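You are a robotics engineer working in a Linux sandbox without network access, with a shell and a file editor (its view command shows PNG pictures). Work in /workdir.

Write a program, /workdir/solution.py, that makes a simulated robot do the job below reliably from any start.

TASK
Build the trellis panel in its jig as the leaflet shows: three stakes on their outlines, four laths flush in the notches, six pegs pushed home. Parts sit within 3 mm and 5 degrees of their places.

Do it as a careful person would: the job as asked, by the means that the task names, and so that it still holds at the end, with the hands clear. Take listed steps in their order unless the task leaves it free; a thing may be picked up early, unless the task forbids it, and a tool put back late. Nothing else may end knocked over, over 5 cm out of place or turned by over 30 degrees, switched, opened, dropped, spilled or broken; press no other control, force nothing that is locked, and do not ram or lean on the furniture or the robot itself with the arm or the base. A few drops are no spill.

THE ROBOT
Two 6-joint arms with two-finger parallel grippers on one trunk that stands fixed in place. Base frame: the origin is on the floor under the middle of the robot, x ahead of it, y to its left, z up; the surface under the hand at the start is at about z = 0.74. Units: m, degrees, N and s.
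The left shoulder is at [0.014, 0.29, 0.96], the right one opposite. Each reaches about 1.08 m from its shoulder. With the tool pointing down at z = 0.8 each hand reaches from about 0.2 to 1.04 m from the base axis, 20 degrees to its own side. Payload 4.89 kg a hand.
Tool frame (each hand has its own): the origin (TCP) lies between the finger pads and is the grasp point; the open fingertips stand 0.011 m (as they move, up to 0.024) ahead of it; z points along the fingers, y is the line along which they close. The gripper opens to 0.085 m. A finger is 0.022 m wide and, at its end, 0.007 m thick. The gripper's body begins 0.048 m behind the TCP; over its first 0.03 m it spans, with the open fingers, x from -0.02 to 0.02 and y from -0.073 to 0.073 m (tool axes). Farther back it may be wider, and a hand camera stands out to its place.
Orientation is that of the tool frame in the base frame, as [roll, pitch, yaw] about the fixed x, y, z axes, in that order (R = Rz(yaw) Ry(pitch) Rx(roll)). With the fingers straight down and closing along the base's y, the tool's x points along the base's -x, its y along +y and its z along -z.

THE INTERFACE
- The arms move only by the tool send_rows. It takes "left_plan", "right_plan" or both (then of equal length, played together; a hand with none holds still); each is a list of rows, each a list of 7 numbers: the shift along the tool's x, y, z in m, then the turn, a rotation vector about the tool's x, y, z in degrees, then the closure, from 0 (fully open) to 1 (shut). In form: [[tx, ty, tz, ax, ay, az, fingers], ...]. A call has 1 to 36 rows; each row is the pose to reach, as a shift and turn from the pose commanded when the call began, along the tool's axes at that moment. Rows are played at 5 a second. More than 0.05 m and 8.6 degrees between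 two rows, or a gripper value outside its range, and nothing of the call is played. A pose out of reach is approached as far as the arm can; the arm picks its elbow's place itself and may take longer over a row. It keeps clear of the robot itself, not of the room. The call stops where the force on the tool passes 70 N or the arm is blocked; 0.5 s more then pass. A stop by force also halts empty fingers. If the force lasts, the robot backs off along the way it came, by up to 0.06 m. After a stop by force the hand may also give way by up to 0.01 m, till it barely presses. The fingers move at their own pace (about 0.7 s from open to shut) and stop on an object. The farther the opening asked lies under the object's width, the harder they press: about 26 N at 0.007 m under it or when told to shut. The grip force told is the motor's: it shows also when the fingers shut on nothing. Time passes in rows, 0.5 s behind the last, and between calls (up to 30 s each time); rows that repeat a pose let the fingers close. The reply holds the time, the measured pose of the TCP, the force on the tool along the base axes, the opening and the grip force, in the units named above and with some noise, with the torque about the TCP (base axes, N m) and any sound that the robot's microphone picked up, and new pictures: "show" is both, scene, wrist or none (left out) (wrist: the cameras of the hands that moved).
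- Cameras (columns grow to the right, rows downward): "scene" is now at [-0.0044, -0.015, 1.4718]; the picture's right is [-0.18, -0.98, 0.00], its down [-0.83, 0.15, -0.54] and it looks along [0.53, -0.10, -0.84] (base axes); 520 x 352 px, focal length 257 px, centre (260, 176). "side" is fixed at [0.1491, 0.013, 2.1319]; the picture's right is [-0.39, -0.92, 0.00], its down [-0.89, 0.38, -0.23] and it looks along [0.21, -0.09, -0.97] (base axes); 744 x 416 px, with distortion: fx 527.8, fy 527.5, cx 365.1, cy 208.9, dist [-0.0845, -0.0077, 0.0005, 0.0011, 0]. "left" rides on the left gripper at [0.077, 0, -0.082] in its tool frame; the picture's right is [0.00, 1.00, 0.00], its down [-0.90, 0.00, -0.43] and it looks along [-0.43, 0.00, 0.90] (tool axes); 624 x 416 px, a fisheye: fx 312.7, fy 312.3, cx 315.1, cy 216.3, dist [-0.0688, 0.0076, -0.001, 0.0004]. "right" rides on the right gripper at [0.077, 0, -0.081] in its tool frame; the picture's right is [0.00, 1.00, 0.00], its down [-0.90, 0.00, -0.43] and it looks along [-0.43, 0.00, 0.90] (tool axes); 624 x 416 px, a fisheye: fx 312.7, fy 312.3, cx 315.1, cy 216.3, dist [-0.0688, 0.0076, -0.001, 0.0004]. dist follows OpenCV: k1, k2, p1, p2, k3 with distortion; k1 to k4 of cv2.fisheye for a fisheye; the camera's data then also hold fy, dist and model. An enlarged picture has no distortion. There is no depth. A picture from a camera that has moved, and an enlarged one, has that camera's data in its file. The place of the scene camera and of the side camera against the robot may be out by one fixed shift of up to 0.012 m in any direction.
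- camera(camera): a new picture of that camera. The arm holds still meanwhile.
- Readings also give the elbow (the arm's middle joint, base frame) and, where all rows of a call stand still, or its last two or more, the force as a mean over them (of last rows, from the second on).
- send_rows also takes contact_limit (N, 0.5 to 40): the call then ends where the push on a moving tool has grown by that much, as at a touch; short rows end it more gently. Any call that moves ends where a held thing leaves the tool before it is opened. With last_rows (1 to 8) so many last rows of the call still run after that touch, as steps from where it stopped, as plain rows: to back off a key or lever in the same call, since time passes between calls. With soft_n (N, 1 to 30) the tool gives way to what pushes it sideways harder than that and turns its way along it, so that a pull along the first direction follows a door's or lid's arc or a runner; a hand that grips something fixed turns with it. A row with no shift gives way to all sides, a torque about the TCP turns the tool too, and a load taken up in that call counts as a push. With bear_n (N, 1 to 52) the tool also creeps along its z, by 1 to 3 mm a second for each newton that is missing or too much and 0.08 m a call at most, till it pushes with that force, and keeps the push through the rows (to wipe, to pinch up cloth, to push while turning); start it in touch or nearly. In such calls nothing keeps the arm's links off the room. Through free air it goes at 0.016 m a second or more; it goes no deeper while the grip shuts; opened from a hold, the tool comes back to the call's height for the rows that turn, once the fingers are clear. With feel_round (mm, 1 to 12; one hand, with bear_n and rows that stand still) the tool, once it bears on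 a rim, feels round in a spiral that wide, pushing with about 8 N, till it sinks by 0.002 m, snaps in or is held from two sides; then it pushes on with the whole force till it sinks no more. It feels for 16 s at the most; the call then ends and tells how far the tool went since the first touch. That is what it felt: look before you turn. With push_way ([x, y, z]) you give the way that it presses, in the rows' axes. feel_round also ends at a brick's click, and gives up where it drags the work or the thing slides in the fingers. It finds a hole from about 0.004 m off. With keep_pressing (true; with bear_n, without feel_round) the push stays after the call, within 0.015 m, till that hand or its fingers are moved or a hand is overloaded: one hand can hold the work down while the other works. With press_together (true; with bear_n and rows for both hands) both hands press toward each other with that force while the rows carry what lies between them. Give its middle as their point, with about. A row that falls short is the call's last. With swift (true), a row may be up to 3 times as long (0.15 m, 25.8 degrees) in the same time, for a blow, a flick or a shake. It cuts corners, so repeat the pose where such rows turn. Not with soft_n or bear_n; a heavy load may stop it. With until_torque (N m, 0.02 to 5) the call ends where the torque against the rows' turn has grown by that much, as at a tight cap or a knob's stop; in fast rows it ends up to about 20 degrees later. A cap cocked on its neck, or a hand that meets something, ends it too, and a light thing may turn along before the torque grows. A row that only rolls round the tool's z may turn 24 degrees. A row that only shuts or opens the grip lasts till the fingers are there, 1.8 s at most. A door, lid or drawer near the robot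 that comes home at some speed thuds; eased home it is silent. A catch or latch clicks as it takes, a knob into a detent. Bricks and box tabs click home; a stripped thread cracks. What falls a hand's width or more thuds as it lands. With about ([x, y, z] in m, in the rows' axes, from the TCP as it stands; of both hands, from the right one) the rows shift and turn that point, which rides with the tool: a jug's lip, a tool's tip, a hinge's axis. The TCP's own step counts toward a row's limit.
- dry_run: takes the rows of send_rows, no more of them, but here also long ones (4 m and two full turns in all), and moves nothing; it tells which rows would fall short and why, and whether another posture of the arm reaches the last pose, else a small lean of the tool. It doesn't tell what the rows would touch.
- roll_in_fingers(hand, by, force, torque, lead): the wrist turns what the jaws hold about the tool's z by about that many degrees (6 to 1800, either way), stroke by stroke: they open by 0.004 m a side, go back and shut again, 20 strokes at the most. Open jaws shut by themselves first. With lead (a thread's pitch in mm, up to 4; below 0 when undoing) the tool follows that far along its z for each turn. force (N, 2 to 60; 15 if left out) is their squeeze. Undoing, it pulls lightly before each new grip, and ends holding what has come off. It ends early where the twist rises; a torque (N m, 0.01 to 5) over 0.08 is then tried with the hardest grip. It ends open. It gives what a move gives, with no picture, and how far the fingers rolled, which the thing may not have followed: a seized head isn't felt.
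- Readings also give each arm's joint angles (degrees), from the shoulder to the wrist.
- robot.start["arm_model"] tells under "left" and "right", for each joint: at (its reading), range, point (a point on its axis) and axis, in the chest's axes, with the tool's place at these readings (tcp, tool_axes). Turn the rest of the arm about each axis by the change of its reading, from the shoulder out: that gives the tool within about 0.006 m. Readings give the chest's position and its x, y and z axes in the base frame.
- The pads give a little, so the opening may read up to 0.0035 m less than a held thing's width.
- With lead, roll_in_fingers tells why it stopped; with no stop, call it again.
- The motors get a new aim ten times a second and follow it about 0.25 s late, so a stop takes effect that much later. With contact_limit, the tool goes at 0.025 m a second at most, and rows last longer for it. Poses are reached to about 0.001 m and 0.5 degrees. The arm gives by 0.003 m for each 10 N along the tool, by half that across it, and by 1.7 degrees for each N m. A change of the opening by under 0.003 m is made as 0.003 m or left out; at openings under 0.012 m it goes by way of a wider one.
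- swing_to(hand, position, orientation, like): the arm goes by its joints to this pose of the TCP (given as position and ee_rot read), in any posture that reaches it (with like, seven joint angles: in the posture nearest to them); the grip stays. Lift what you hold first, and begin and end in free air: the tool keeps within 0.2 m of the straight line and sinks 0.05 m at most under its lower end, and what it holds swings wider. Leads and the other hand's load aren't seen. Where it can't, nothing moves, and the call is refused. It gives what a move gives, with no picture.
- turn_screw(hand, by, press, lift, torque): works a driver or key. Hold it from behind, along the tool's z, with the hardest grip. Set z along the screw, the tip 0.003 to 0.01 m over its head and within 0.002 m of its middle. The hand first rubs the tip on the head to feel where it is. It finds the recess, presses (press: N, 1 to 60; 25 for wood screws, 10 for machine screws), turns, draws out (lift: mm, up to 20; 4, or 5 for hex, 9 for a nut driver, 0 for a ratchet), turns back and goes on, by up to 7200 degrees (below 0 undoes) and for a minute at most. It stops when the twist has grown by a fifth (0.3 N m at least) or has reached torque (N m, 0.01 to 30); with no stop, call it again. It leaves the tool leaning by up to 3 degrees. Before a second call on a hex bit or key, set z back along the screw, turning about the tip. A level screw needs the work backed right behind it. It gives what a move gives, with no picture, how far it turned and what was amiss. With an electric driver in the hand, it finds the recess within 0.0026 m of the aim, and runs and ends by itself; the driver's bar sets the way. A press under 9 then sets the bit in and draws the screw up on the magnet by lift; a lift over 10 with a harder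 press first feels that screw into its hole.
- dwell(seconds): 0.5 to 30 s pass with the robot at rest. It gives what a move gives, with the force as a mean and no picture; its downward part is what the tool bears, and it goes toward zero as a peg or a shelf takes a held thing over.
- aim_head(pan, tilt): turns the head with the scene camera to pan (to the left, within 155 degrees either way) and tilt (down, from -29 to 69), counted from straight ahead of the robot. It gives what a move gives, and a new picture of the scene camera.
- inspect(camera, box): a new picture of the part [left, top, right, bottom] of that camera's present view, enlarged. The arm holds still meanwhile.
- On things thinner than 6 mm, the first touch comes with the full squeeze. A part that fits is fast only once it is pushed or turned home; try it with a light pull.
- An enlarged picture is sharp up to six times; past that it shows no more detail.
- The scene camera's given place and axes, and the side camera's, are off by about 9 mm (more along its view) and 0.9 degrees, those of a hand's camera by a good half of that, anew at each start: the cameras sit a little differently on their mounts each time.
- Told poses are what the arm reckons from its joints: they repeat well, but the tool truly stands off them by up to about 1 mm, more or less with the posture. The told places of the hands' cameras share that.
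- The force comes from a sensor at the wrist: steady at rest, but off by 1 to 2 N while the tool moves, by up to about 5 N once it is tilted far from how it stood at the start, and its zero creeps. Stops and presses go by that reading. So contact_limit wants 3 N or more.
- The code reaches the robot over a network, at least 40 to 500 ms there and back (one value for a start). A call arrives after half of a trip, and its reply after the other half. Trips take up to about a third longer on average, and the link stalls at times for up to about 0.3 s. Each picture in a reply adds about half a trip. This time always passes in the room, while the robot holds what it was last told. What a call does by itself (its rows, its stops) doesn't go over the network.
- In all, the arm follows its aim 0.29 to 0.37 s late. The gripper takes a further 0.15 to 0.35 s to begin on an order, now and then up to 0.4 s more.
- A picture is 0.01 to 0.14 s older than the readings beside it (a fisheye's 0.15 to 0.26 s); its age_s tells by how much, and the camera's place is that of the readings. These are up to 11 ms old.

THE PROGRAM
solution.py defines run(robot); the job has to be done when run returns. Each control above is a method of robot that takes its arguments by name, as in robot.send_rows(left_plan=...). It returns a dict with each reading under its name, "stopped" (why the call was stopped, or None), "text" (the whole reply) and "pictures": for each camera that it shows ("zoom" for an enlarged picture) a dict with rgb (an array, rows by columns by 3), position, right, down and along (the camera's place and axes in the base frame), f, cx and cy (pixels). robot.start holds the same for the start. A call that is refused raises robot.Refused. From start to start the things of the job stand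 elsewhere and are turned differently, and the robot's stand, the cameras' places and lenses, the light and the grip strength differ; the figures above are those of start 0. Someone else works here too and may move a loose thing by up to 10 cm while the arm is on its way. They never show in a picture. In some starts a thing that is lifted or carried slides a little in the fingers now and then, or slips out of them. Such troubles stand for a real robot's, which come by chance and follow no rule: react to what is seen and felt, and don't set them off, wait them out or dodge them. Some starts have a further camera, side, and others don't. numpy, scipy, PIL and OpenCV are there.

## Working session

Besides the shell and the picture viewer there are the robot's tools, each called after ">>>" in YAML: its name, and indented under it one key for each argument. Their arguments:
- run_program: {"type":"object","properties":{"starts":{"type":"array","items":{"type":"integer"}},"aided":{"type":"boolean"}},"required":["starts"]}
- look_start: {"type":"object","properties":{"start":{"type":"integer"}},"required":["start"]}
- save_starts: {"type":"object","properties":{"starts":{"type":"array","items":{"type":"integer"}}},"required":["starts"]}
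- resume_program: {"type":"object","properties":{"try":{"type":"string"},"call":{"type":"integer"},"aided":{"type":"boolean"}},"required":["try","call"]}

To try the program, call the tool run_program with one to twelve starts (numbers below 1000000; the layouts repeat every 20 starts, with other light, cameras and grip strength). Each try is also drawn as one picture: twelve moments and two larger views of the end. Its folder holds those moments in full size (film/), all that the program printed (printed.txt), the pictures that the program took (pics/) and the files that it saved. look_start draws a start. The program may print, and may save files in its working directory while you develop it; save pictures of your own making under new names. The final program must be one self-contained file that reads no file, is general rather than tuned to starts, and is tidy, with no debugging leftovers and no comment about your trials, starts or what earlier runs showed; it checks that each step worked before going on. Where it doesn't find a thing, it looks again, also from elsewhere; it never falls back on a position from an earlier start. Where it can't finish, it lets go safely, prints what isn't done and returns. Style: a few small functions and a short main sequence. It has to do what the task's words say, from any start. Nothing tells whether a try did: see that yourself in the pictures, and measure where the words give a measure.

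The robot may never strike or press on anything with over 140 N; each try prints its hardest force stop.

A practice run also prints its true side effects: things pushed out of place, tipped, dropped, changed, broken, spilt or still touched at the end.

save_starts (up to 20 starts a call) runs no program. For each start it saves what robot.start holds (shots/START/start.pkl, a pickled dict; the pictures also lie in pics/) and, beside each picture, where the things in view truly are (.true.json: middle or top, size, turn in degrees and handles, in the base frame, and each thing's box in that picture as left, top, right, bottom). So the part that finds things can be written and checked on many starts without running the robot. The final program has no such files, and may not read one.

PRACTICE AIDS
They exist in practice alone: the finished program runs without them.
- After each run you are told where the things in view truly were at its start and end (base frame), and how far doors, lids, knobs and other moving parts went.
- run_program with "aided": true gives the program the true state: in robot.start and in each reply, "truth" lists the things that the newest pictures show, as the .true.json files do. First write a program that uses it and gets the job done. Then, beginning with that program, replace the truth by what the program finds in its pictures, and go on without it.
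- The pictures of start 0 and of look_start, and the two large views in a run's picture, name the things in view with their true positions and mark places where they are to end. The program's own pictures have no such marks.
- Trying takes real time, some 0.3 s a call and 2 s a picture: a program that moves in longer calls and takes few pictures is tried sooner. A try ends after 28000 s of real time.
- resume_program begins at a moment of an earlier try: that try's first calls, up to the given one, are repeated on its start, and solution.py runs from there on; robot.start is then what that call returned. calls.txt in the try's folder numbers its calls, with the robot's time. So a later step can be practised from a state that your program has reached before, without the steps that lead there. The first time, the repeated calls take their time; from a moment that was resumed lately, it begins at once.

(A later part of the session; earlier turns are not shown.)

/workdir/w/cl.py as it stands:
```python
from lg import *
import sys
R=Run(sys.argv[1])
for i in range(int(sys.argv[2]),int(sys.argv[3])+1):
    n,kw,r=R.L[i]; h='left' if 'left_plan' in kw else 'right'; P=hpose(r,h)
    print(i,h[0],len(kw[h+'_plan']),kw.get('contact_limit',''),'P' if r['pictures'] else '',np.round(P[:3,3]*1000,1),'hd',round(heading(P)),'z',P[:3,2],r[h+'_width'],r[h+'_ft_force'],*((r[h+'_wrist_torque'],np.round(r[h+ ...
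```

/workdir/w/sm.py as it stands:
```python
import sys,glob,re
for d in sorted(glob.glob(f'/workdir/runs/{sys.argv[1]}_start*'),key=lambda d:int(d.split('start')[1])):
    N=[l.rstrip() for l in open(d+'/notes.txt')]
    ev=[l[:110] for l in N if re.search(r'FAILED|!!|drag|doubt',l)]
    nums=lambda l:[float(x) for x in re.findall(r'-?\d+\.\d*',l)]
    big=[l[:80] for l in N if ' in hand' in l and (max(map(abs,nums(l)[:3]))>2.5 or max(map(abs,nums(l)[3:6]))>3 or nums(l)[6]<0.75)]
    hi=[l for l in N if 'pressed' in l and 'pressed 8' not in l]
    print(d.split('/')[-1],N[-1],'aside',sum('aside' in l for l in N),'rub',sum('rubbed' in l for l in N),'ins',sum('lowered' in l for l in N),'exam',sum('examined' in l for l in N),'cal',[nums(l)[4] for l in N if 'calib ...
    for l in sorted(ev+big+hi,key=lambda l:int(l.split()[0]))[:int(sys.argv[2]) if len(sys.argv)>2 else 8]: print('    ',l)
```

>>> run_program:
  starts: [99,100,102,104,109,110,111,114,115,116,117,118]

```text
start 99: the program ran to its end; ended at 1495 s after 700 calls; force stops 0; side effects: none; picture: runs/040_start99/film.png
truly, at the start (base frame, m): notched stake middle [0.307, 0.05, 0.748], turned -92.0 degrees; notched stake middle [0.372, 0.07, 0.748], turned -89.0 degrees; notched stake middle [0.42, 0.02, 0.748], turned -90.0 degrees; drilled lath middle [0.411, 0.319, 0.748], turned -11.0 degrees; long lath middle [0.519, 0.243, 0.748], turned 0.0 degrees; long lath middle [0.477, 0.375, 0.748], turned 2.0 degrees; drilled lath middle [0.481, 0.492, 0.748], turned -59.0 degrees; wooden peg middle [0.646, -0.043, 0.754], turned -121.0 degrees; wooden peg middle [0.373, -0.243, 0.754], turned 131.0 degrees; wooden peg middle [0.564, -0.215, 0.754], turned 124.0 degrees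; wooden peg middle [0.455, -0.197, 0.754], turned -6.0 degrees; wooden peg middle [0.634, -0.225, 0.754], turned 1.0 degrees; wooden peg middle [0.314, -0.178, 0.754], turned -148.0 degrees; leaflet middle [0.777, -0.005, 0.873], turned -89.0 degrees; peg holder middle [0.515, -0.29, 0.751], turned -90.0 degrees; masking tape middle [0.87, 0.46, 0.752], turned -90.0 degrees
truly, at the end (base frame, m): notched stake middle [0.487, 0.01, 0.76], turned -90.0 degrees; notched stake middle [0.547, 0.01, 0.76], turned -90.0 degrees; notched stake middle [0.607, 0.01, 0.76], turned -90.0 degrees; drilled lath middle [0.547, -0.14, 0.76], turned 0.0 degrees; long lath middle [0.548, -0.065, 0.76], turned 0.0 degrees; long lath middle [0.548, 0.01, 0.76], turned 0.0 degrees; drilled lath middle [0.547, 0.085, 0.76], turned 0.0 degrees; wooden peg middle [0.607, -0.14, 0.767], turned -122.0 degrees; wooden peg middle [0.548, 0.085, 0.767], turned 135.0 degrees; wooden peg middle [0.547, -0.139, 0.767], turned -165.0 degrees; wooden peg middle [0.487, -0.14, 0.767], turned -42.0 degrees; wooden peg middle [0.607, 0.085, 0.767], turned -1.0 degrees; wooden peg middle [0.487, 0.085, 0.767], turned -146.0 degrees; grooved post middle [0.432, 0.885, 0.811], turned 90.0 degrees; grooved post middle [0.358, 0.885, 0.811], turned 0.0 degrees; short side board middle [0.565, 0.846, 0.77], turned 0.0 degrees
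The panel is built.

start 100: the program ran to its end; ended at 1354 s after 701 calls; force stops 0; side effects: none; picture: runs/040_start100/film.png
truly, at the start (base frame, m): notched stake middle [0.318, -0.296, 0.748], turned -93.0 degrees; notched stake middle [0.377, -0.177, 0.748], turned -88.0 degrees; notched stake middle [0.42, -0.13, 0.748], turned -90.0 degrees; drilled lath middle [0.655, 0.068, 0.748], turned 115.0 degrees; long lath middle [0.409, 0.095, 0.748], turned 0.0 degrees; long lath middle [0.62, 0.218, 0.748], turned -163.0 degrees; drilled lath middle [0.396, 0.178, 0.748], turned -30.0 degrees; wooden peg middle [0.538, -0.52, 0.754], turned 171.0 degrees; wooden peg middle [0.626, -0.476, 0.754], turned 158.0 degrees; wooden peg middle [0.612, -0.385, 0.754], turned 80.0 degrees; wooden peg middle [0.371, -0.442, 0.754], turned 69.0 degrees; wooden peg middle [0.399, -0.39, 0.754], turned 31.0 degrees; wooden peg middle [0.532, -0.37, 0.754], turned -31.0 degrees; peg holder middle [0.515, -0.44, 0.751], turned -90.0 degrees; leaflet middle [0.858, -0.119, 0.873], turned -88.0 degrees
truly, at the end (base frame, m): notched stake middle [0.488, -0.14, 0.76], turned -90.0 degrees; notched stake middle [0.548, -0.14, 0.76], turned -90.0 degrees; notched stake middle [0.608, -0.139, 0.76], turned -90.0 degrees; drilled lath middle [0.547, -0.29, 0.76], turned -180.0 degrees; long lath middle [0.548, -0.215, 0.76], turned -180.0 degrees; long lath middle [0.547, -0.14, 0.76], turned -180.0 degrees; drilled lath middle [0.547, -0.065, 0.76], turned 1.0 degrees; wooden peg middle [0.547, -0.065, 0.767], turned -161.0 degrees; wooden peg middle [0.487, -0.291, 0.767], turned -141.0 degrees; wooden peg middle [0.607, -0.29, 0.767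], turned 81.0 degrees; wooden peg middle [0.607, -0.064, 0.767], turned 75.0 degrees; wooden peg middle [0.547, -0.29, 0.767], turned 34.0 degrees; wooden peg middle [0.487, -0.066, 0.767], turned -92.0 degrees; grooved post middle [0.432, 0.735, 0.811], turned 90.0 degrees; short side board middle [0.565, 0.696, 0.77], turned 0.0 degrees; post holder middle [0.395, 0.775, 0.754], turned -90.0 degrees
long lath: stopped in row 3 (left hand): the held thing left the tool
The panel is built.

start 102: the program ran to its end; ended at 1503 s after 697 calls; force stops 0; side effects: none; picture: runs/040_start102/film.png
truly, at the start (base frame, m): notched stake middle [0.373, 0.036, 0.748], turned 92.0 degrees; notched stake middle [0.426, 0.038, 0.748], turned -87.0 degrees; notched stake middle [0.47, 0.02, 0.748], turned -90.0 degrees; drilled lath middle [0.433, 0.358, 0.748], turned -172.0 degrees; long lath middle [0.522, 0.272, 0.748], turned -2.0 degrees; long lath middle [0.647, 0.427, 0.748], turned 176.0 degrees; drilled lath middle [0.662, 0.359, 0.748], turned 169.0 degrees; wooden peg middle [0.374, -0.31, 0.754], turned -132.0 degrees; wooden peg middle [0.449, -0.275, 0.754], turned -129.0 degrees; wooden peg middle [0.46, -0.391, 0.754], turned 82.0 degrees; wooden peg middle [0.466, -0.204, 0.754], turned 138.0 degrees; wooden peg middle [0.67, -0.268, 0.754], turned -91.0 degrees; wooden peg middle [0.418, -0.184, 0.754], turned 109.0 degrees; peg holder middle [0.565, -0.29, 0.751], turned -90.0 degrees; leaflet middle [0.841, 0.059, 0.873], turned -94.0 degrees
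truly, at the end (base frame, m): notched stake middle [0.538, 0.01, 0.76], turned -90.0 degrees; notched stake middle [0.598, 0.01, 0.76], turned -90.0 degrees; notched stake middle [0.658, 0.01, 0.76], turned -90.0 degrees; drilled lath middle [0.598, 0.085, 0.76], turned 180.0 degrees; long lath middle [0.599, -0.065, 0.76], turned 0.0 degrees; long lath middle [0.598, 0.01, 0.76], turned -180.0 degrees; drilled lath middle [0.599, -0.14, 0.76], turned 180.0 degrees; wooden peg middle [0.598, 0.085, 0.767], turned -134.0 degrees; wooden peg middle [0.658, 0.085, 0.767], turned -137.0 degrees; wooden peg middle [0.538, 0.085, 0.767], turned 79.0 degrees; wooden peg middle [0.658, -0.14, 0.767], turned 138.0 degrees; wooden peg middle [0.538, -0.14, 0.767], turned -105.0 degrees; wooden peg middle [0.599, -0.14, 0.767], turned 106.0 degrees; grooved post middle [0.408, 0.885, 0.811], turned 0.0 degrees; grooved post middle [0.482, 0.885, 0.811], turned 90.0 degrees; short side board middle [0.615, 0.846, 0.77], turned 0.0 degrees
long lath: the long lath is no longer where it was
long lath: stopped in row 2 (left hand): the held thing left the tool
The panel is built.

start 104: the program ran to its end; ended at 1423 s after 699 calls; force stops 0; side effects: none; picture: runs/040_start104/film.png
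truly, at the start (base frame, m): notched stake middle [0.482, -0.111, 0.748], turned -90.0 degrees; notched stake middle [0.52, -0.09, 0.748], turned -90.0 degrees; notched stake middle [0.569, -0.134, 0.748], turned -86.0 degrees; drilled lath middle [0.668, 0.161, 0.748], turned -169.0 degrees; long lath middle [0.513, 0.247, 0.748], turned -74.0 degrees; long lath middle [0.751, 0.271, 0.748], turned -8.0 degrees; drilled lath middle [0.695, 0.392, 0.748], turned 166.0 degrees; wooden peg middle [0.457, -0.377, 0.754], turned -165.0 degrees; wooden peg middle [0.491, -0.377, 0.754], turned -134.0 degrees; wooden peg middle [0.772, -0.454, 0.754], turned -115.0 degrees; wooden peg middle [0.638, -0.507, 0.754], turned 138.0 degrees; wooden peg middle [0.533, -0.353, 0.754], turned 16.0 degrees; wooden peg middle [0.602, -0.482, 0.754], turned -75.0 degrees; peg holder middle [0.665, -0.39, 0.751], turned -90.0 degrees
truly, at the end (base frame, m): notched stake middle [0.698, -0.091, 0.76], turned -90.0 degrees; notched stake middle [0.638, -0.091, 0.76], turned -90.0 degrees; notched stake middle [0.758, -0.09, 0.76], turned -90.0 degrees; drilled lath middle [0.698, -0.241, 0.76], turned 0.0 degrees; long lath middle [0.698, -0.091, 0.76], turned 0.0 degrees; long lath middle [0.698, -0.165, 0.76], turned 0.0 degrees; drilled lath middle [0.698, -0.015, 0.76], turned -180.0 degrees; wooden peg middle [0.758, -0.015, 0.767], turned -167.0 degrees; wooden peg middle [0.698, -0.241, 0.767], turned -135.0 degrees; wooden peg middle [0.638, -0.241, 0.767], turned -114.0 degrees; wooden peg middle [0.638, -0.016, 0.767], turned 136.0 degrees; wooden peg middle [0.758, -0.24, 0.767], turned 15.0 degrees; wooden peg middle [0.698, -0.016, 0.767], turned -76.0 degrees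; grooved post middle [0.508, 0.785, 0.811], turned 0.0 degrees; grooved post middle [0.582, 0.785, 0.811], turned 90.0 degrees; post holder middle [0.545, 0.825, 0.754], turned -90.0 degrees
drilled lath: the drilled lath is no longer where it was
The panel is built.

start 109: the program ran to its end; ended at 1842 s after 788 calls; force stops 0; side effects: none; picture: runs/040_start109/film.png
truly, at the start (base frame, m): notched stake middle [0.357, 0.014, 0.748], turned -93.0 degrees; notched stake middle [0.409, -0.059, 0.748], turned -88.0 degrees; notched stake middle [0.463, -0.03, 0.748], turned -94.0 degrees; drilled lath middle [0.587, 0.414, 0.748], turned -13.0 degrees; long lath middle [0.603, 0.197, 0.748], turned 18.0 degrees; long lath middle [0.57, 0.268, 0.748], turned 0.0 degrees; drilled lath middle [0.593, 0.354, 0.748], turned -2.0 degrees; wooden peg middle [0.707, -0.416, 0.754], turned -87.0 degrees; wooden peg middle [0.693, -0.248, 0.754], turned -177.0 degrees; wooden peg middle [0.351, -0.238, 0.754], turned 19.0 degrees; wooden peg middle [0.755, -0.474, 0.754], turned 54.0 degrees; wooden peg middle [0.805, -0.329, 0.754], turned -44.0 degrees; wooden peg middle [0.416, -0.385, 0.754], turned -42.0 degrees; peg holder middle [0.565, -0.39, 0.751], turned -90.0 degrees; leaflet middle [0.878, -0.065, 0.873], turned -87.0 degrees
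truly, at the end (base frame, m): notched stake middle [0.598, -0.09, 0.76], turned -90.0 degrees; notched stake middle [0.538, -0.091, 0.76], turned -90.0 degrees; notched stake middle [0.657, -0.09, 0.76], turned -90.0 degrees; drilled lath middle [0.597, -0.015, 0.76], turned 0.0 degrees; long lath middle [0.598, -0.166, 0.76], turned 0.0 degrees; long lath middle [0.598, -0.091, 0.76], turned 0.0 degrees; drilled lath middle [0.597, -0.241, 0.76], turned 0.0 degrees; wooden peg middle [0.597, -0.241, 0.767], turned -86.0 degrees; wooden peg middle [0.537, -0.015, 0.767], turned 165.0 degrees; wooden peg middle [0.597, -0.015, 0.767], turned 17.0 degrees; wooden peg middle [0.657, -0.015, 0.767], turned 21.0 degrees; wooden peg middle [0.658, -0.241, 0.767], turned -133.0 degrees; wooden peg middle [0.537, -0.241, 0.767], turned -44.0 degrees; grooved post middle [0.408, 0.785, 0.811], turned 0.0 degrees; grooved post middle [0.482, 0.785, 0.811], turned 90.0 degrees; short side board middle [0.615, 0.746, 0.77], turned 0.0 degrees
The panel is built.

start 110: the program ran to its end; ended at 1712 s after 792 calls; force stops 0; side effects: none; picture: runs/040_start110/film.png
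truly, at the start (base frame, m): notched stake middle [0.433, 0.052, 0.748], turned 90.0 degrees; notched stake middle [0.473, 0.039, 0.748], turned -90.0 degrees; notched stake middle [0.522, -0.017, 0.748], turned -93.0 degrees; drilled lath middle [0.571, 0.307, 0.748], turned 9.0 degrees; long lath middle [0.654, 0.205, 0.748], turned -5.0 degrees; long lath middle [0.531, 0.437, 0.748], turned 2.0 degrees; drilled lath middle [0.598, 0.373, 0.748], turned -10.0 degrees; wooden peg middle [0.732, -0.292, 0.754], turned -176.0 degrees; wooden peg middle [0.47, -0.317, 0.754], turned -39.0 degrees; wooden peg middle [0.418, -0.378, 0.754], turned 89.0 degrees; wooden peg middle [0.401, -0.198, 0.754], turned -137.0 degrees; wooden peg middle [0.486, -0.355, 0.754], turned -43.0 degrees; wooden peg middle [0.591, -0.443, 0.754], turned 119.0 degrees; peg holder middle [0.615, -0.34, 0.751], turned -90.0 degrees; leaflet middle [0.918, 0.087, 0.873], turned -93.0 degrees
truly, at the end (base frame, m): notched stake middle [0.588, -0.04, 0.76], turned -90.0 degrees; notched stake middle [0.648, -0.04, 0.76], turned -90.0 degrees; notched stake middle [0.708, -0.04, 0.76], turned -90.0 degrees; drilled lath middle [0.647, -0.19, 0.76], turned 0.0 degrees; long lath middle [0.648, -0.115, 0.76], turned 0.0 degrees; long lath middle [0.648, -0.04, 0.76], turned 0.0 degrees; drilled lath middle [0.648, 0.035, 0.76], turned 0.0 degrees; wooden peg middle [0.707, -0.19, 0.767], turned -177.0 degrees; wooden peg middle [0.648, -0.191, 0.767], turned -45.0 degrees; wooden peg middle [0.708, 0.035, 0.767], turned 89.0 degrees; wooden peg middle [0.588, 0.035, 0.767], turned -137.0 degrees; wooden peg middle [0.587, -0.191, 0.767], turned -44.0 degrees; wooden peg middle [0.648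, 0.034, 0.767], turned 75.0 degrees; grooved post middle [0.458, 0.835, 0.811], turned 0.0 degrees; grooved post middle [0.532, 0.835, 0.811], turned 90.0 degrees; post holder middle [0.495, 0.875, 0.754], turned -90.0 degrees
long lath: stopped in row 8 (left hand): the held thing left the tool
peg: stopped in row 3 (right hand): the held thing left the tool
The panel is built.

start 111: the program ran to its end; ended at 1580 s after 747 calls; force stops 0; side effects: none; picture: runs/040_start111/film.png
truly, at the start (base frame, m): notched stake middle [0.305, 0.002, 0.748], turned -93.0 degrees; notched stake middle [0.368, -0.005, 0.748], turned -86.0 degrees; notched stake middle [0.426, 0.026, 0.748], turned -91.0 degrees; drilled lath middle [0.479, 0.332, 0.748], turned 2.0 degrees; long lath middle [0.497, 0.267, 0.748], turned -4.0 degrees; long lath middle [0.509, 0.395, 0.748], turned -8.0 degrees; drilled lath middle [0.445, 0.489, 0.748], turned 171.0 degrees; wooden peg middle [0.514, -0.38, 0.754], turned 179.0 degrees; wooden peg middle [0.46, -0.228, 0.754], turned -85.0 degrees; wooden peg middle [0.527, -0.228, 0.747], turned -176.0 degrees; wooden peg middle [0.439, -0.378, 0.754], turned 95.0 degrees; wooden peg middle [0.687, -0.172, 0.754], turned 81.0 degrees; wooden peg middle [0.415, -0.277, 0.754], turned 168.0 degrees; peg holder middle [0.515, -0.29, 0.751], turned -90.0 degrees; masking tape middle [0.87, 0.46, 0.752], turned -90.0 degrees; leaflet middle [0.814, 0.096, 0.873], turned -103.0 degrees
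truly, at the end (base frame, m): notched stake middle [0.488, 0.01, 0.76], turned -90.0 degrees; notched stake middle [0.548, 0.01, 0.76], turned -90.0 degrees; notched stake middle [0.608, 0.01, 0.76], turned -90.0 degrees; drilled lath middle [0.547, -0.14, 0.76], turned 0.0 degrees; long lath middle [0.548, -0.065, 0.76], turned 0.0 degrees; long lath middle [0.548, 0.01, 0.76], turned 0.0 degrees; drilled lath middle [0.548, 0.085, 0.76], turned 180.0 degrees; wooden peg middle [0.608, 0.085, 0.767], turned 176.0 degrees; wooden peg middle [0.548, 0.085, 0.767], turned -10.0 degrees; wooden peg middle [0.488, 0.085, 0.767], turned 60.0 degrees; wooden peg middle [0.487, -0.139, 0.767], turned 126.0 degrees; wooden peg middle [0.607, -0.14, 0.767], turned 65.0 degrees; wooden peg middle [0.547, -0.14, 0.767], turned 168.0 degrees; grooved post middle [0.432, 0.885, 0.811], turned 90.0 degrees; grooved post middle [0.358, 0.885, 0.811], turned 0.0 degrees; short side board middle [0.565, 0.846, 0.77], turned 0.0 degrees
The panel is built.

start 114: the program ran to its end; ended at 1628 s after 684 calls; force stops 0; side effects: none; picture: runs/040_start114/film.png
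truly, at the start (base frame, m): notched stake middle [0.431, 0.097, 0.748], turned -90.0 degrees; notched stake middle [0.475, 0.014, 0.748], turned -91.0 degrees; notched stake middle [0.518, 0.044, 0.748], turned -91.0 degrees; drilled lath middle [0.59, 0.519, 0.748], turned -169.0 degrees; long lath middle [0.659, 0.257, 0.748], turned -1.0 degrees; long lath middle [0.54, 0.397, 0.748], turned 169.0 degrees; drilled lath middle [0.588, 0.319, 0.748], turned -16.0 degrees; wooden peg middle [0.495, -0.349, 0.754], turned -115.0 degrees; wooden peg middle [0.429, -0.298, 0.754], turned 148.0 degrees; wooden peg middle [0.835, -0.332, 0.754], turned -164.0 degrees; wooden peg middle [0.438, -0.212, 0.754], turned 177.0 degrees; wooden peg middle [0.404, -0.236, 0.754], turned -133.0 degrees; wooden peg middle [0.481, -0.314, 0.754], turned -64.0 degrees; peg holder middle [0.615, -0.29, 0.751], turned -90.0 degrees; leaflet middle [0.894, 0.082, 0.873], turned -85.0 degrees; masking tape middle [0.97, 0.46, 0.752], turned -90.0 degrees
truly, at the end (base frame, m): notched stake middle [0.588, 0.01, 0.76], turned -90.0 degrees; notched stake middle [0.648, 0.009, 0.76], turned -90.0 degrees; notched stake middle [0.708, 0.01, 0.76], turned -90.0 degrees; drilled lath middle [0.648, 0.084, 0.76], turned -180.0 degrees; long lath middle [0.648, -0.066, 0.76], turned 0.0 degrees; long lath middle [0.648, 0.01, 0.76], turned -180.0 degrees; drilled lath middle [0.647, -0.141, 0.76], turned 0.0 degrees; wooden peg middle [0.708, 0.084, 0.767], turned -112.0 degrees; wooden peg middle [0.587, -0.14, 0.767], turned 150.0 degrees; wooden peg middle [0.648, 0.085, 0.767], turned -167.0 degrees; wooden peg middle [0.707, -0.141, 0.767], turned 175.0 degrees; wooden peg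 middle [0.588, 0.084, 0.767], turned -135.0 degrees; wooden peg middle [0.648, -0.141, 0.767], turned -66.0 degrees; grooved post middle [0.458, 0.885, 0.811], turned 0.0 degrees; grooved post middle [0.532, 0.885, 0.811], turned 90.0 degrees
The panel is built.

start 115: the program ran to its end; ended at 1595 s after 710 calls; force stops 0; side effects: none; picture: runs/040_start115/film.png
truly, at the start (base frame, m): notched stake middle [0.36, -0.111, 0.748], turned -94.0 degrees; notched stake middle [0.421, -0.017, 0.748], turned 94.0 degrees; notched stake middle [0.479, -0.085, 0.748], turned -91.0 degrees; drilled lath middle [0.493, 0.211, 0.748], turned -4.0 degrees; long lath middle [0.437, 0.3, 0.748], turned -175.0 degrees; long lath middle [0.681, 0.409, 0.748], turned -145.0 degrees; drilled lath middle [0.665, 0.214, 0.748], turned -66.0 degrees; wooden peg middle [0.353, -0.428, 0.754], turned 30.0 degrees; wooden peg middle [0.434, -0.288, 0.754], turned 47.0 degrees; wooden peg middle [0.759, -0.323, 0.754], turned 97.0 degrees; wooden peg middle [0.46, -0.329, 0.754], turned 149.0 degrees; wooden peg middle [0.573, -0.307, 0.754], turned 149.0 degrees; wooden peg middle [0.739, -0.496, 0.754], turned -147.0 degrees; peg holder middle [0.565, -0.39, 0.751], turned -90.0 degrees
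truly, at the end (base frame, m): notched stake middle [0.538, -0.09, 0.76], turned -90.0 degrees; notched stake middle [0.598, -0.09, 0.76], turned -90.0 degrees; notched stake middle [0.658, -0.09, 0.76], turned -90.0 degrees; drilled lath middle [0.598, -0.016, 0.76], turned 0.0 degrees; long lath middle [0.598, -0.091, 0.76], turned 180.0 degrees; long lath middle [0.598, -0.166, 0.76], turned 180.0 degrees; drilled lath middle [0.597, -0.241, 0.76], turned 180.0 degrees; wooden peg middle [0.598, -0.016, 0.767], turned 60.0 degrees; wooden peg middle [0.597, -0.241, 0.767], turned 45.0 degrees; wooden peg middle [0.658, -0.016, 0.767], turned 96.0 degrees; wooden peg middle [0.537, -0.241, 0.767], turned 147.0 degrees; wooden peg middle [0.657, -0.241, 0.767], turned 75.0 degrees; wooden peg middle [0.538, -0.016, 0.767], turned -148.0 degrees; grooved post middle [0.408, 0.785, 0.811], turned 0.0 degrees; grooved post middle [0.482, 0.785, 0.811], turned 90.0 degrees; post holder middle [0.445, 0.825, 0.754], turned -90.0 degrees
stake: stopped in row 2 (right hand): the held thing left the tool
peg: the right hand doesn't get to its place
The panel is built.

start 116: the program ran to its end; ended at 1338 s after 659 calls; force stops 0; side effects: none; picture: runs/040_start116/film.png
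truly, at the start (base frame, m): notched stake middle [0.466, -0.24, 0.748], turned 88.0 degrees; notched stake middle [0.513, -0.062, 0.748], turned -90.0 degrees; notched stake middle [0.575, -0.024, 0.748], turned -89.0 degrees; drilled lath middle [0.712, 0.269, 0.748], turned 2.0 degrees; long lath middle [0.635, 0.212, 0.748], turned -4.0 degrees; long lath middle [0.665, 0.315, 0.748], turned 0.0 degrees; drilled lath middle [0.695, 0.427, 0.748], turned 149.0 degrees; wooden peg middle [0.579, -0.238, 0.754], turned -113.0 degrees; wooden peg middle [0.907, -0.313, 0.754], turned -67.0 degrees; wooden peg middle [0.553, -0.321, 0.754], turned -42.0 degrees; wooden peg middle [0.677, -0.262, 0.754], turned -115.0 degrees; wooden peg middle [0.856, -0.307, 0.754], turned -101.0 degrees; wooden peg middle [0.82, -0.349, 0.754], turned 69.0 degrees; peg holder middle [0.665, -0.34, 0.751], turned -90.0 degrees
truly, at the end (base frame, m): notched stake middle [0.638, -0.041, 0.76], turned -90.0 degrees; notched stake middle [0.698, -0.041, 0.76], turned -90.0 degrees; notched stake middle [0.758, -0.041, 0.76], turned -90.0 degrees; drilled lath middle [0.698, -0.191, 0.76], turned 0.0 degrees; long lath middle [0.698, -0.116, 0.76], turned 0.0 degrees; long lath middle [0.698, -0.04, 0.76], turned 0.0 degrees; drilled lath middle [0.697, 0.034, 0.76], turned 180.0 degrees; wooden peg middle [0.698, -0.191, 0.767], turned -109.0 degrees; wooden peg middle [0.637, 0.034, 0.767], turned -84.0 degrees; wooden peg middle [0.757, 0.034, 0.767], turned -44.0 degrees; wooden peg middle [0.758, -0.191, 0.767], turned -171.0 degrees; wooden peg middle [0.638, -0.19, 0.767], turned -102.0 degrees; wooden peg middle [0.697, 0.034, 0.767], turned 73.0 degrees; grooved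 post middle [0.508, 0.835, 0.811], turned 0.0 degrees; grooved post middle [0.582, 0.835, 0.811], turned 90.0 degrees; post holder middle [0.545, 0.875, 0.754], turned -90.0 degrees
The panel is built.

start 117: the program ran to its end; ended at 1270 s after 665 calls; force stops 0; side effects: none; picture: runs/040_start117/film.png
truly, at the start (base frame, m): notched stake middle [0.364, -0.048, 0.748], turned -94.0 degrees; notched stake middle [0.429, -0.075, 0.748], turned -88.0 degrees; notched stake middle [0.47, -0.08, 0.748], turned -90.0 degrees; drilled lath middle [0.411, 0.208, 0.748], turned -37.0 degrees; long lath middle [0.643, 0.212, 0.748], turned -18.0 degrees; long lath middle [0.608, 0.417, 0.748], turned 3.0 degrees; drilled lath middle [0.442, 0.316, 0.748], turned 15.0 degrees; wooden peg middle [0.426, -0.312, 0.754], turned -98.0 degrees; wooden peg middle [0.394, -0.384, 0.754], turned -95.0 degrees; wooden peg middle [0.695, -0.422, 0.754], turned -3.0 degrees; wooden peg middle [0.756, -0.451, 0.754], turned 173.0 degrees; wooden peg middle [0.685, -0.319, 0.754], turned -137.0 degrees; wooden peg middle [0.471, -0.293, 0.754], turned 154.0 degrees; peg holder middle [0.565, -0.39, 0.751], turned -90.0 degrees; leaflet middle [0.838, -0.096, 0.873], turned -82.0 degrees
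truly, at the end (base frame, m): notched stake middle [0.538, -0.09, 0.76], turned -90.0 degrees; notched stake middle [0.598, -0.09, 0.76], turned -90.0 degrees; notched stake middle [0.658, -0.09, 0.76], turned -90.0 degrees; drilled lath middle [0.598, -0.24, 0.76], turned 0.0 degrees; long lath middle [0.598, -0.165, 0.76], turned 0.0 degrees; long lath middle [0.598, -0.09, 0.76], turned 0.0 degrees; drilled lath middle [0.598, -0.015, 0.76], turned 0.0 degrees; wooden peg middle [0.538, -0.24, 0.767], turned -105.0 degrees; wooden peg middle [0.597, -0.016, 0.767], turned -97.0 degrees; wooden peg middle [0.657, -0.015, 0.767], turned -17.0 degrees; wooden peg middle [0.538, -0.016, 0.767], turned 169.0 degrees; wooden peg middle [0.598, -0.24, 0.767], turned -136.0 degrees; wooden peg middle [0.658, -0.24, 0.767], turned 156.0 degrees; grooved post middle [0.482, 0.785, 0.811], turned 90.0 degrees; post holder middle [0.445, 0.825, 0.754], turned -90.0 degrees; short side board middle [0.615, 0.746, 0.77], turned 0.0 degrees
The panel is built.

start 118: the program ran to its end; ended at 1461 s after 724 calls; force stops 0; side effects: none; picture: runs/040_start118/film.png
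truly, at the start (base frame, m): notched stake middle [0.506, -0.17, 0.748], turned -90.0 degrees; notched stake middle [0.561, -0.131, 0.748], turned -89.0 degrees; notched stake middle [0.609, -0.123, 0.748], turned -93.0 degrees; drilled lath middle [0.658, 0.155, 0.748], turned 3.0 degrees; long lath middle [0.735, 0.102, 0.748], turned -7.0 degrees; long lath middle [0.69, 0.221, 0.748], turned 5.0 degrees; drilled lath middle [0.744, 0.352, 0.748], turned 148.0 degrees; wooden peg middle [0.61, -0.389, 0.754], turned 95.0 degrees; wooden peg middle [0.756, -0.35, 0.754], turned 168.0 degrees; wooden peg middle [0.597, -0.425, 0.754], turned 168.0 degrees; wooden peg middle [0.522, -0.443, 0.754], turned -169.0 degrees; wooden peg middle [0.853, -0.39, 0.754], turned 58.0 degrees; wooden peg middle [0.55, -0.353, 0.754], turned -96.0 degrees; peg holder middle [0.715, -0.44, 0.751], turned -90.0 degrees
truly, at the end (base frame, m): notched stake middle [0.688, -0.14, 0.76], turned -90.0 degrees; notched stake middle [0.748, -0.14, 0.76], turned -90.0 degrees; notched stake middle [0.808, -0.14, 0.76], turned -90.0 degrees; drilled lath middle [0.747, -0.29, 0.76], turned 0.0 degrees; long lath middle [0.748, -0.215, 0.76], turned 0.0 degrees; long lath middle [0.748, -0.14, 0.76], turned 0.0 degrees; drilled lath middle [0.747, -0.065, 0.76], turned 0.0 degrees; wooden peg middle [0.687, -0.29, 0.767], turned 94.0 degrees; wooden peg middle [0.807, -0.29, 0.767], turned -117.0 degrees; wooden peg middle [0.747, -0.065, 0.767], turned 166.0 degrees; wooden peg middle [0.687, -0.065, 0.767], turned 160.0 degrees; wooden peg middle [0.747, -0.29, 0.767], turned 58.0 degrees; wooden peg middle [0.807, -0.066, 0.767], turned -116.0 degrees; grooved post middle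 [0.558, 0.735, 0.811], turned 0.0 degrees; grooved post middle [0.632, 0.735, 0.811], turned 90.0 degrees; post holder middle [0.595, 0.775, 0.754], turned -90.0 degrees
peg: stopped in row 9 (right hand): the held thing left the tool
The panel is built.
```

```bash
cd /workdir; python w/sm.py 040 12 | cut -c1-140
```

```text
040_start99 700 end 1494.4 aside 1 rub 0 ins 13 exam 15 cal [0.748, 0.741]
040_start100 701 end 1354.3 aside 0 rub 1 ins 13 exam 16 cal [0.749, 0.728]
     340 !!stop stopped in row 3 (left hand): the held thing left the tool; the commanded pose is now the measured 
     342 FAILED stopped in row 3 (left hand): the held thing left the tool
040_start102 697 end 1503.0 aside 0 rub 0 ins 13 exam 15 cal [0.754, 0.755]
     323 FAILED the long lath is no longer where it was
     395 !!stop stopped in row 2 (left hand): the held thing left the tool; the commanded pose is now the measured 
     397 FAILED stopped in row 2 (left hand): the held thing left the tool
040_start104 699 end 1422.6 aside 0 rub 0 ins 13 exam 15 cal [0.741, 0.746]
     286 FAILED the drilled lath is no longer where it was
     689 doubt peg
040_start109 788 end 1841.9 aside 1 rub 1 ins 13 exam 25 cal [0.745, 0.758]
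     71 drag [25.  0.  0.] -0.0
040_start110 792 end 1712.1 aside 0 rub 1 ins 13 exam 20 cal [0.753, 0.754]
     396 !!stop stopped in row 8 (left hand): the held thing left the tool; the commanded pose is now the measured 
     398 FAILED stopped in row 8 (left hand): the held thing left the tool
     675 !!stop stopped in row 3 (right hand): the held thing left the tool; the commanded pose is now the measured
     677 FAILED stopped in row 3 (right hand): the held thing left the tool
040_start111 747 end 1580.0 aside 1 rub 0 ins 13 exam 20 cal [0.765, 0.755]
040_start114 684 end 1627.7 aside 0 rub 1 ins 13 exam 14 cal [0.755, 0.749]
040_start115 710 end 1594.7 aside 0 rub 1 ins 13 exam 15 cal [0.745, 0.756]
     178 !!stop stopped in row 2 (right hand): the held thing left the tool; the commanded pose is now the measured
     180 FAILED stopped in row 2 (right hand): the held thing left the tool
     626 FAILED the right hand doesn't get to its place
040_start116 659 end 1337.7 aside 0 rub 2 ins 13 exam 13 cal [0.744, 0.755]
040_start117 665 end 1269.7 aside 0 rub 2 ins 13 exam 13 cal [0.753, 0.747]
040_start118 724 end 1460.8 aside 1 rub 1 ins 13 exam 15 cal [0.715, 0.751]
     642 !!stop stopped in row 9 (right hand): the held thing left the tool; the commanded pose is now the measured
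     644 FAILED stopped in row 9 (right hand): the held thing left the tool
```

```bash
cd /workdir; awk '$1>=600 && $1<=665' runs/040_start115/notes.txt | cut -c1-130; cd w; python cl.py 040_start115 616 627 1 | cut -c1-220
```

```text
607 pressed 8 -0.671 0.5
618 examined peg [ 348.36 -434.37  754.  ] [ 352.9  -428.38  761.14] 0.313 [-0. -0.  1.] 0 0.974
618 plans direct:0.5,right,-0,1.00,0.026
621 hover 1.0
626 FAILED the right hand doesn't get to its place
635 examined peg [ 349.9  -432.62  754.  ] [ 352.84 -428.46  761.18] 0.07 [-0. -0.  1.] 0 0.974
635 plans direct:4.6,right,-30,1.00,0.026
638 hover 0.912
644 grip -0.063 0.014 22.4
649 in hand [ 0.4  -0.08 -0.28] [-0.77  0.67 -0.06] 0.938
649 hole [ 0.8  -0.2  -0.01] 1.0
654 lowered [ 0.09 -0.14  0.31]
663 pressed 8 -0.471 0.4
616 r 2  P [ 392.2 -435.3  838.8] hd 0 z [0. 0. 1.] 0.0851 [-0.5, -1.5, -1.3] [0.23, -0.1, 0.0] [-26.  -6.   0. 146. 140.  90. -27.] [0.0221, -0.3931, 1.383] 
617 r 14   [ 351.1 -441.6  849. ] hd -70 z [-0.13  0.35  0.93] 0.0851 [0.0, -0.3, -1.1] [0.02, -0.03, -0.04] [-16. -11.   0. 158. 160. 108.  52.] [-0.015, -0.3911, 1.3769] 
618 r 2  P [ 351.  -441.5  848.9] hd -70 z [-0.13  0.35  0.93] 0.0851 [0.1, -0.1, -0.8] [0.01, -0.02, -0.04] [-16. -11.   0. 158. 160. 108.  52.] [-0.015, -0.3911, 1.3769] 
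619 r 14   [ 350.6 -438.9  844.8] hd -56 z [-0.17  0.25  0.95] 0.0851 [0.2, -0.7, -0.9] [0.09, -0.01, -0.01] [-22. -14.   0. 160. 160. 100.  33.] [-0.034, -0.3739, 1.3719] 
620 r 3   [ 350.6 -438.9  844.8] hd -56 z [-0.17  0.25  0.95] 0.0255 [0.3, -0.7, -0.8] [0.09, -0.01, -0.01] [-22. -14.   0. 160. 160. 100.  33.] [-0.0349, -0.3738, 1.3719] 
621 r 2  P [ 350.7 -438.9  844.8] hd -56 z [-0.17  0.25  0.95] 0.0255 [0.4, -0.7, -0.9] [0.08, 0.0, -0.02] [-22. -14.   0. 160. 160. 100.  33.] [-0.0349, -0.3738, 1.3719] 
622 r 13   [ 350.6 -438.9  844.8] hd -56 z [-0.17  0.25  0.95] 0.0255 [0.1, -0.7, -1.0] [0.08, -0.04, -0.02] [-22. -14.   0. 160. 160. 100.  33.] [-0.0349, -0.3738, 1.3719] 
623 r 13   [ 350.6 -438.9  844.8] hd -56 z [-0.17  0.25  0.95] 0.0255 [0.5, -0.6, -0.9] [0.08, 0.03, -0.03] [-22. -14.   0. 160. 160. 100.  33.] [-0.0349, -0.3738, 1.3719] 
624 r 13   [ 350.6 -438.9  844.8] hd -56 z [-0.17  0.25  0.95] 0.0255 [0.2, -0.6, -0.8] [0.08, -0.02, -0.02] [-22. -14.   0. 160. 160. 100.  33.] [-0.0349, -0.3738, 1.3719] 
625 r 13   [ 350.7 -438.9  844.9] hd -56 z [-0.17  0.25  0.95] 0.0255 [0.3, -0.7, -0.8] [0.09, 0.0, -0.02] [-22. -14.   0. 160. 160. 100.  33.] [-0.0349, -0.3738, 1.3719] 
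626 r 5   [ 350.9 -439.1  885.2] hd -56 z [-0.17  0.25  0.95] 0.0255 [0.2, -0.7, -1.6] [0.05, -0.03, -0.01] [-22. -25.   0. 156. 146. 100.  33.] [-0.102, -0.346, 1.346] 
627 r 13   [ 647.6  -89.1 1037.2] hd 0 z [0.17 0.01 0.98] 0.0255 [-0.8, -1.9, -1.4] [0.31, -0.1, -0.05] [17. 30.  0. 66. 86. 88. 17.] [0.2589, -0.352, 1.3289] 
```

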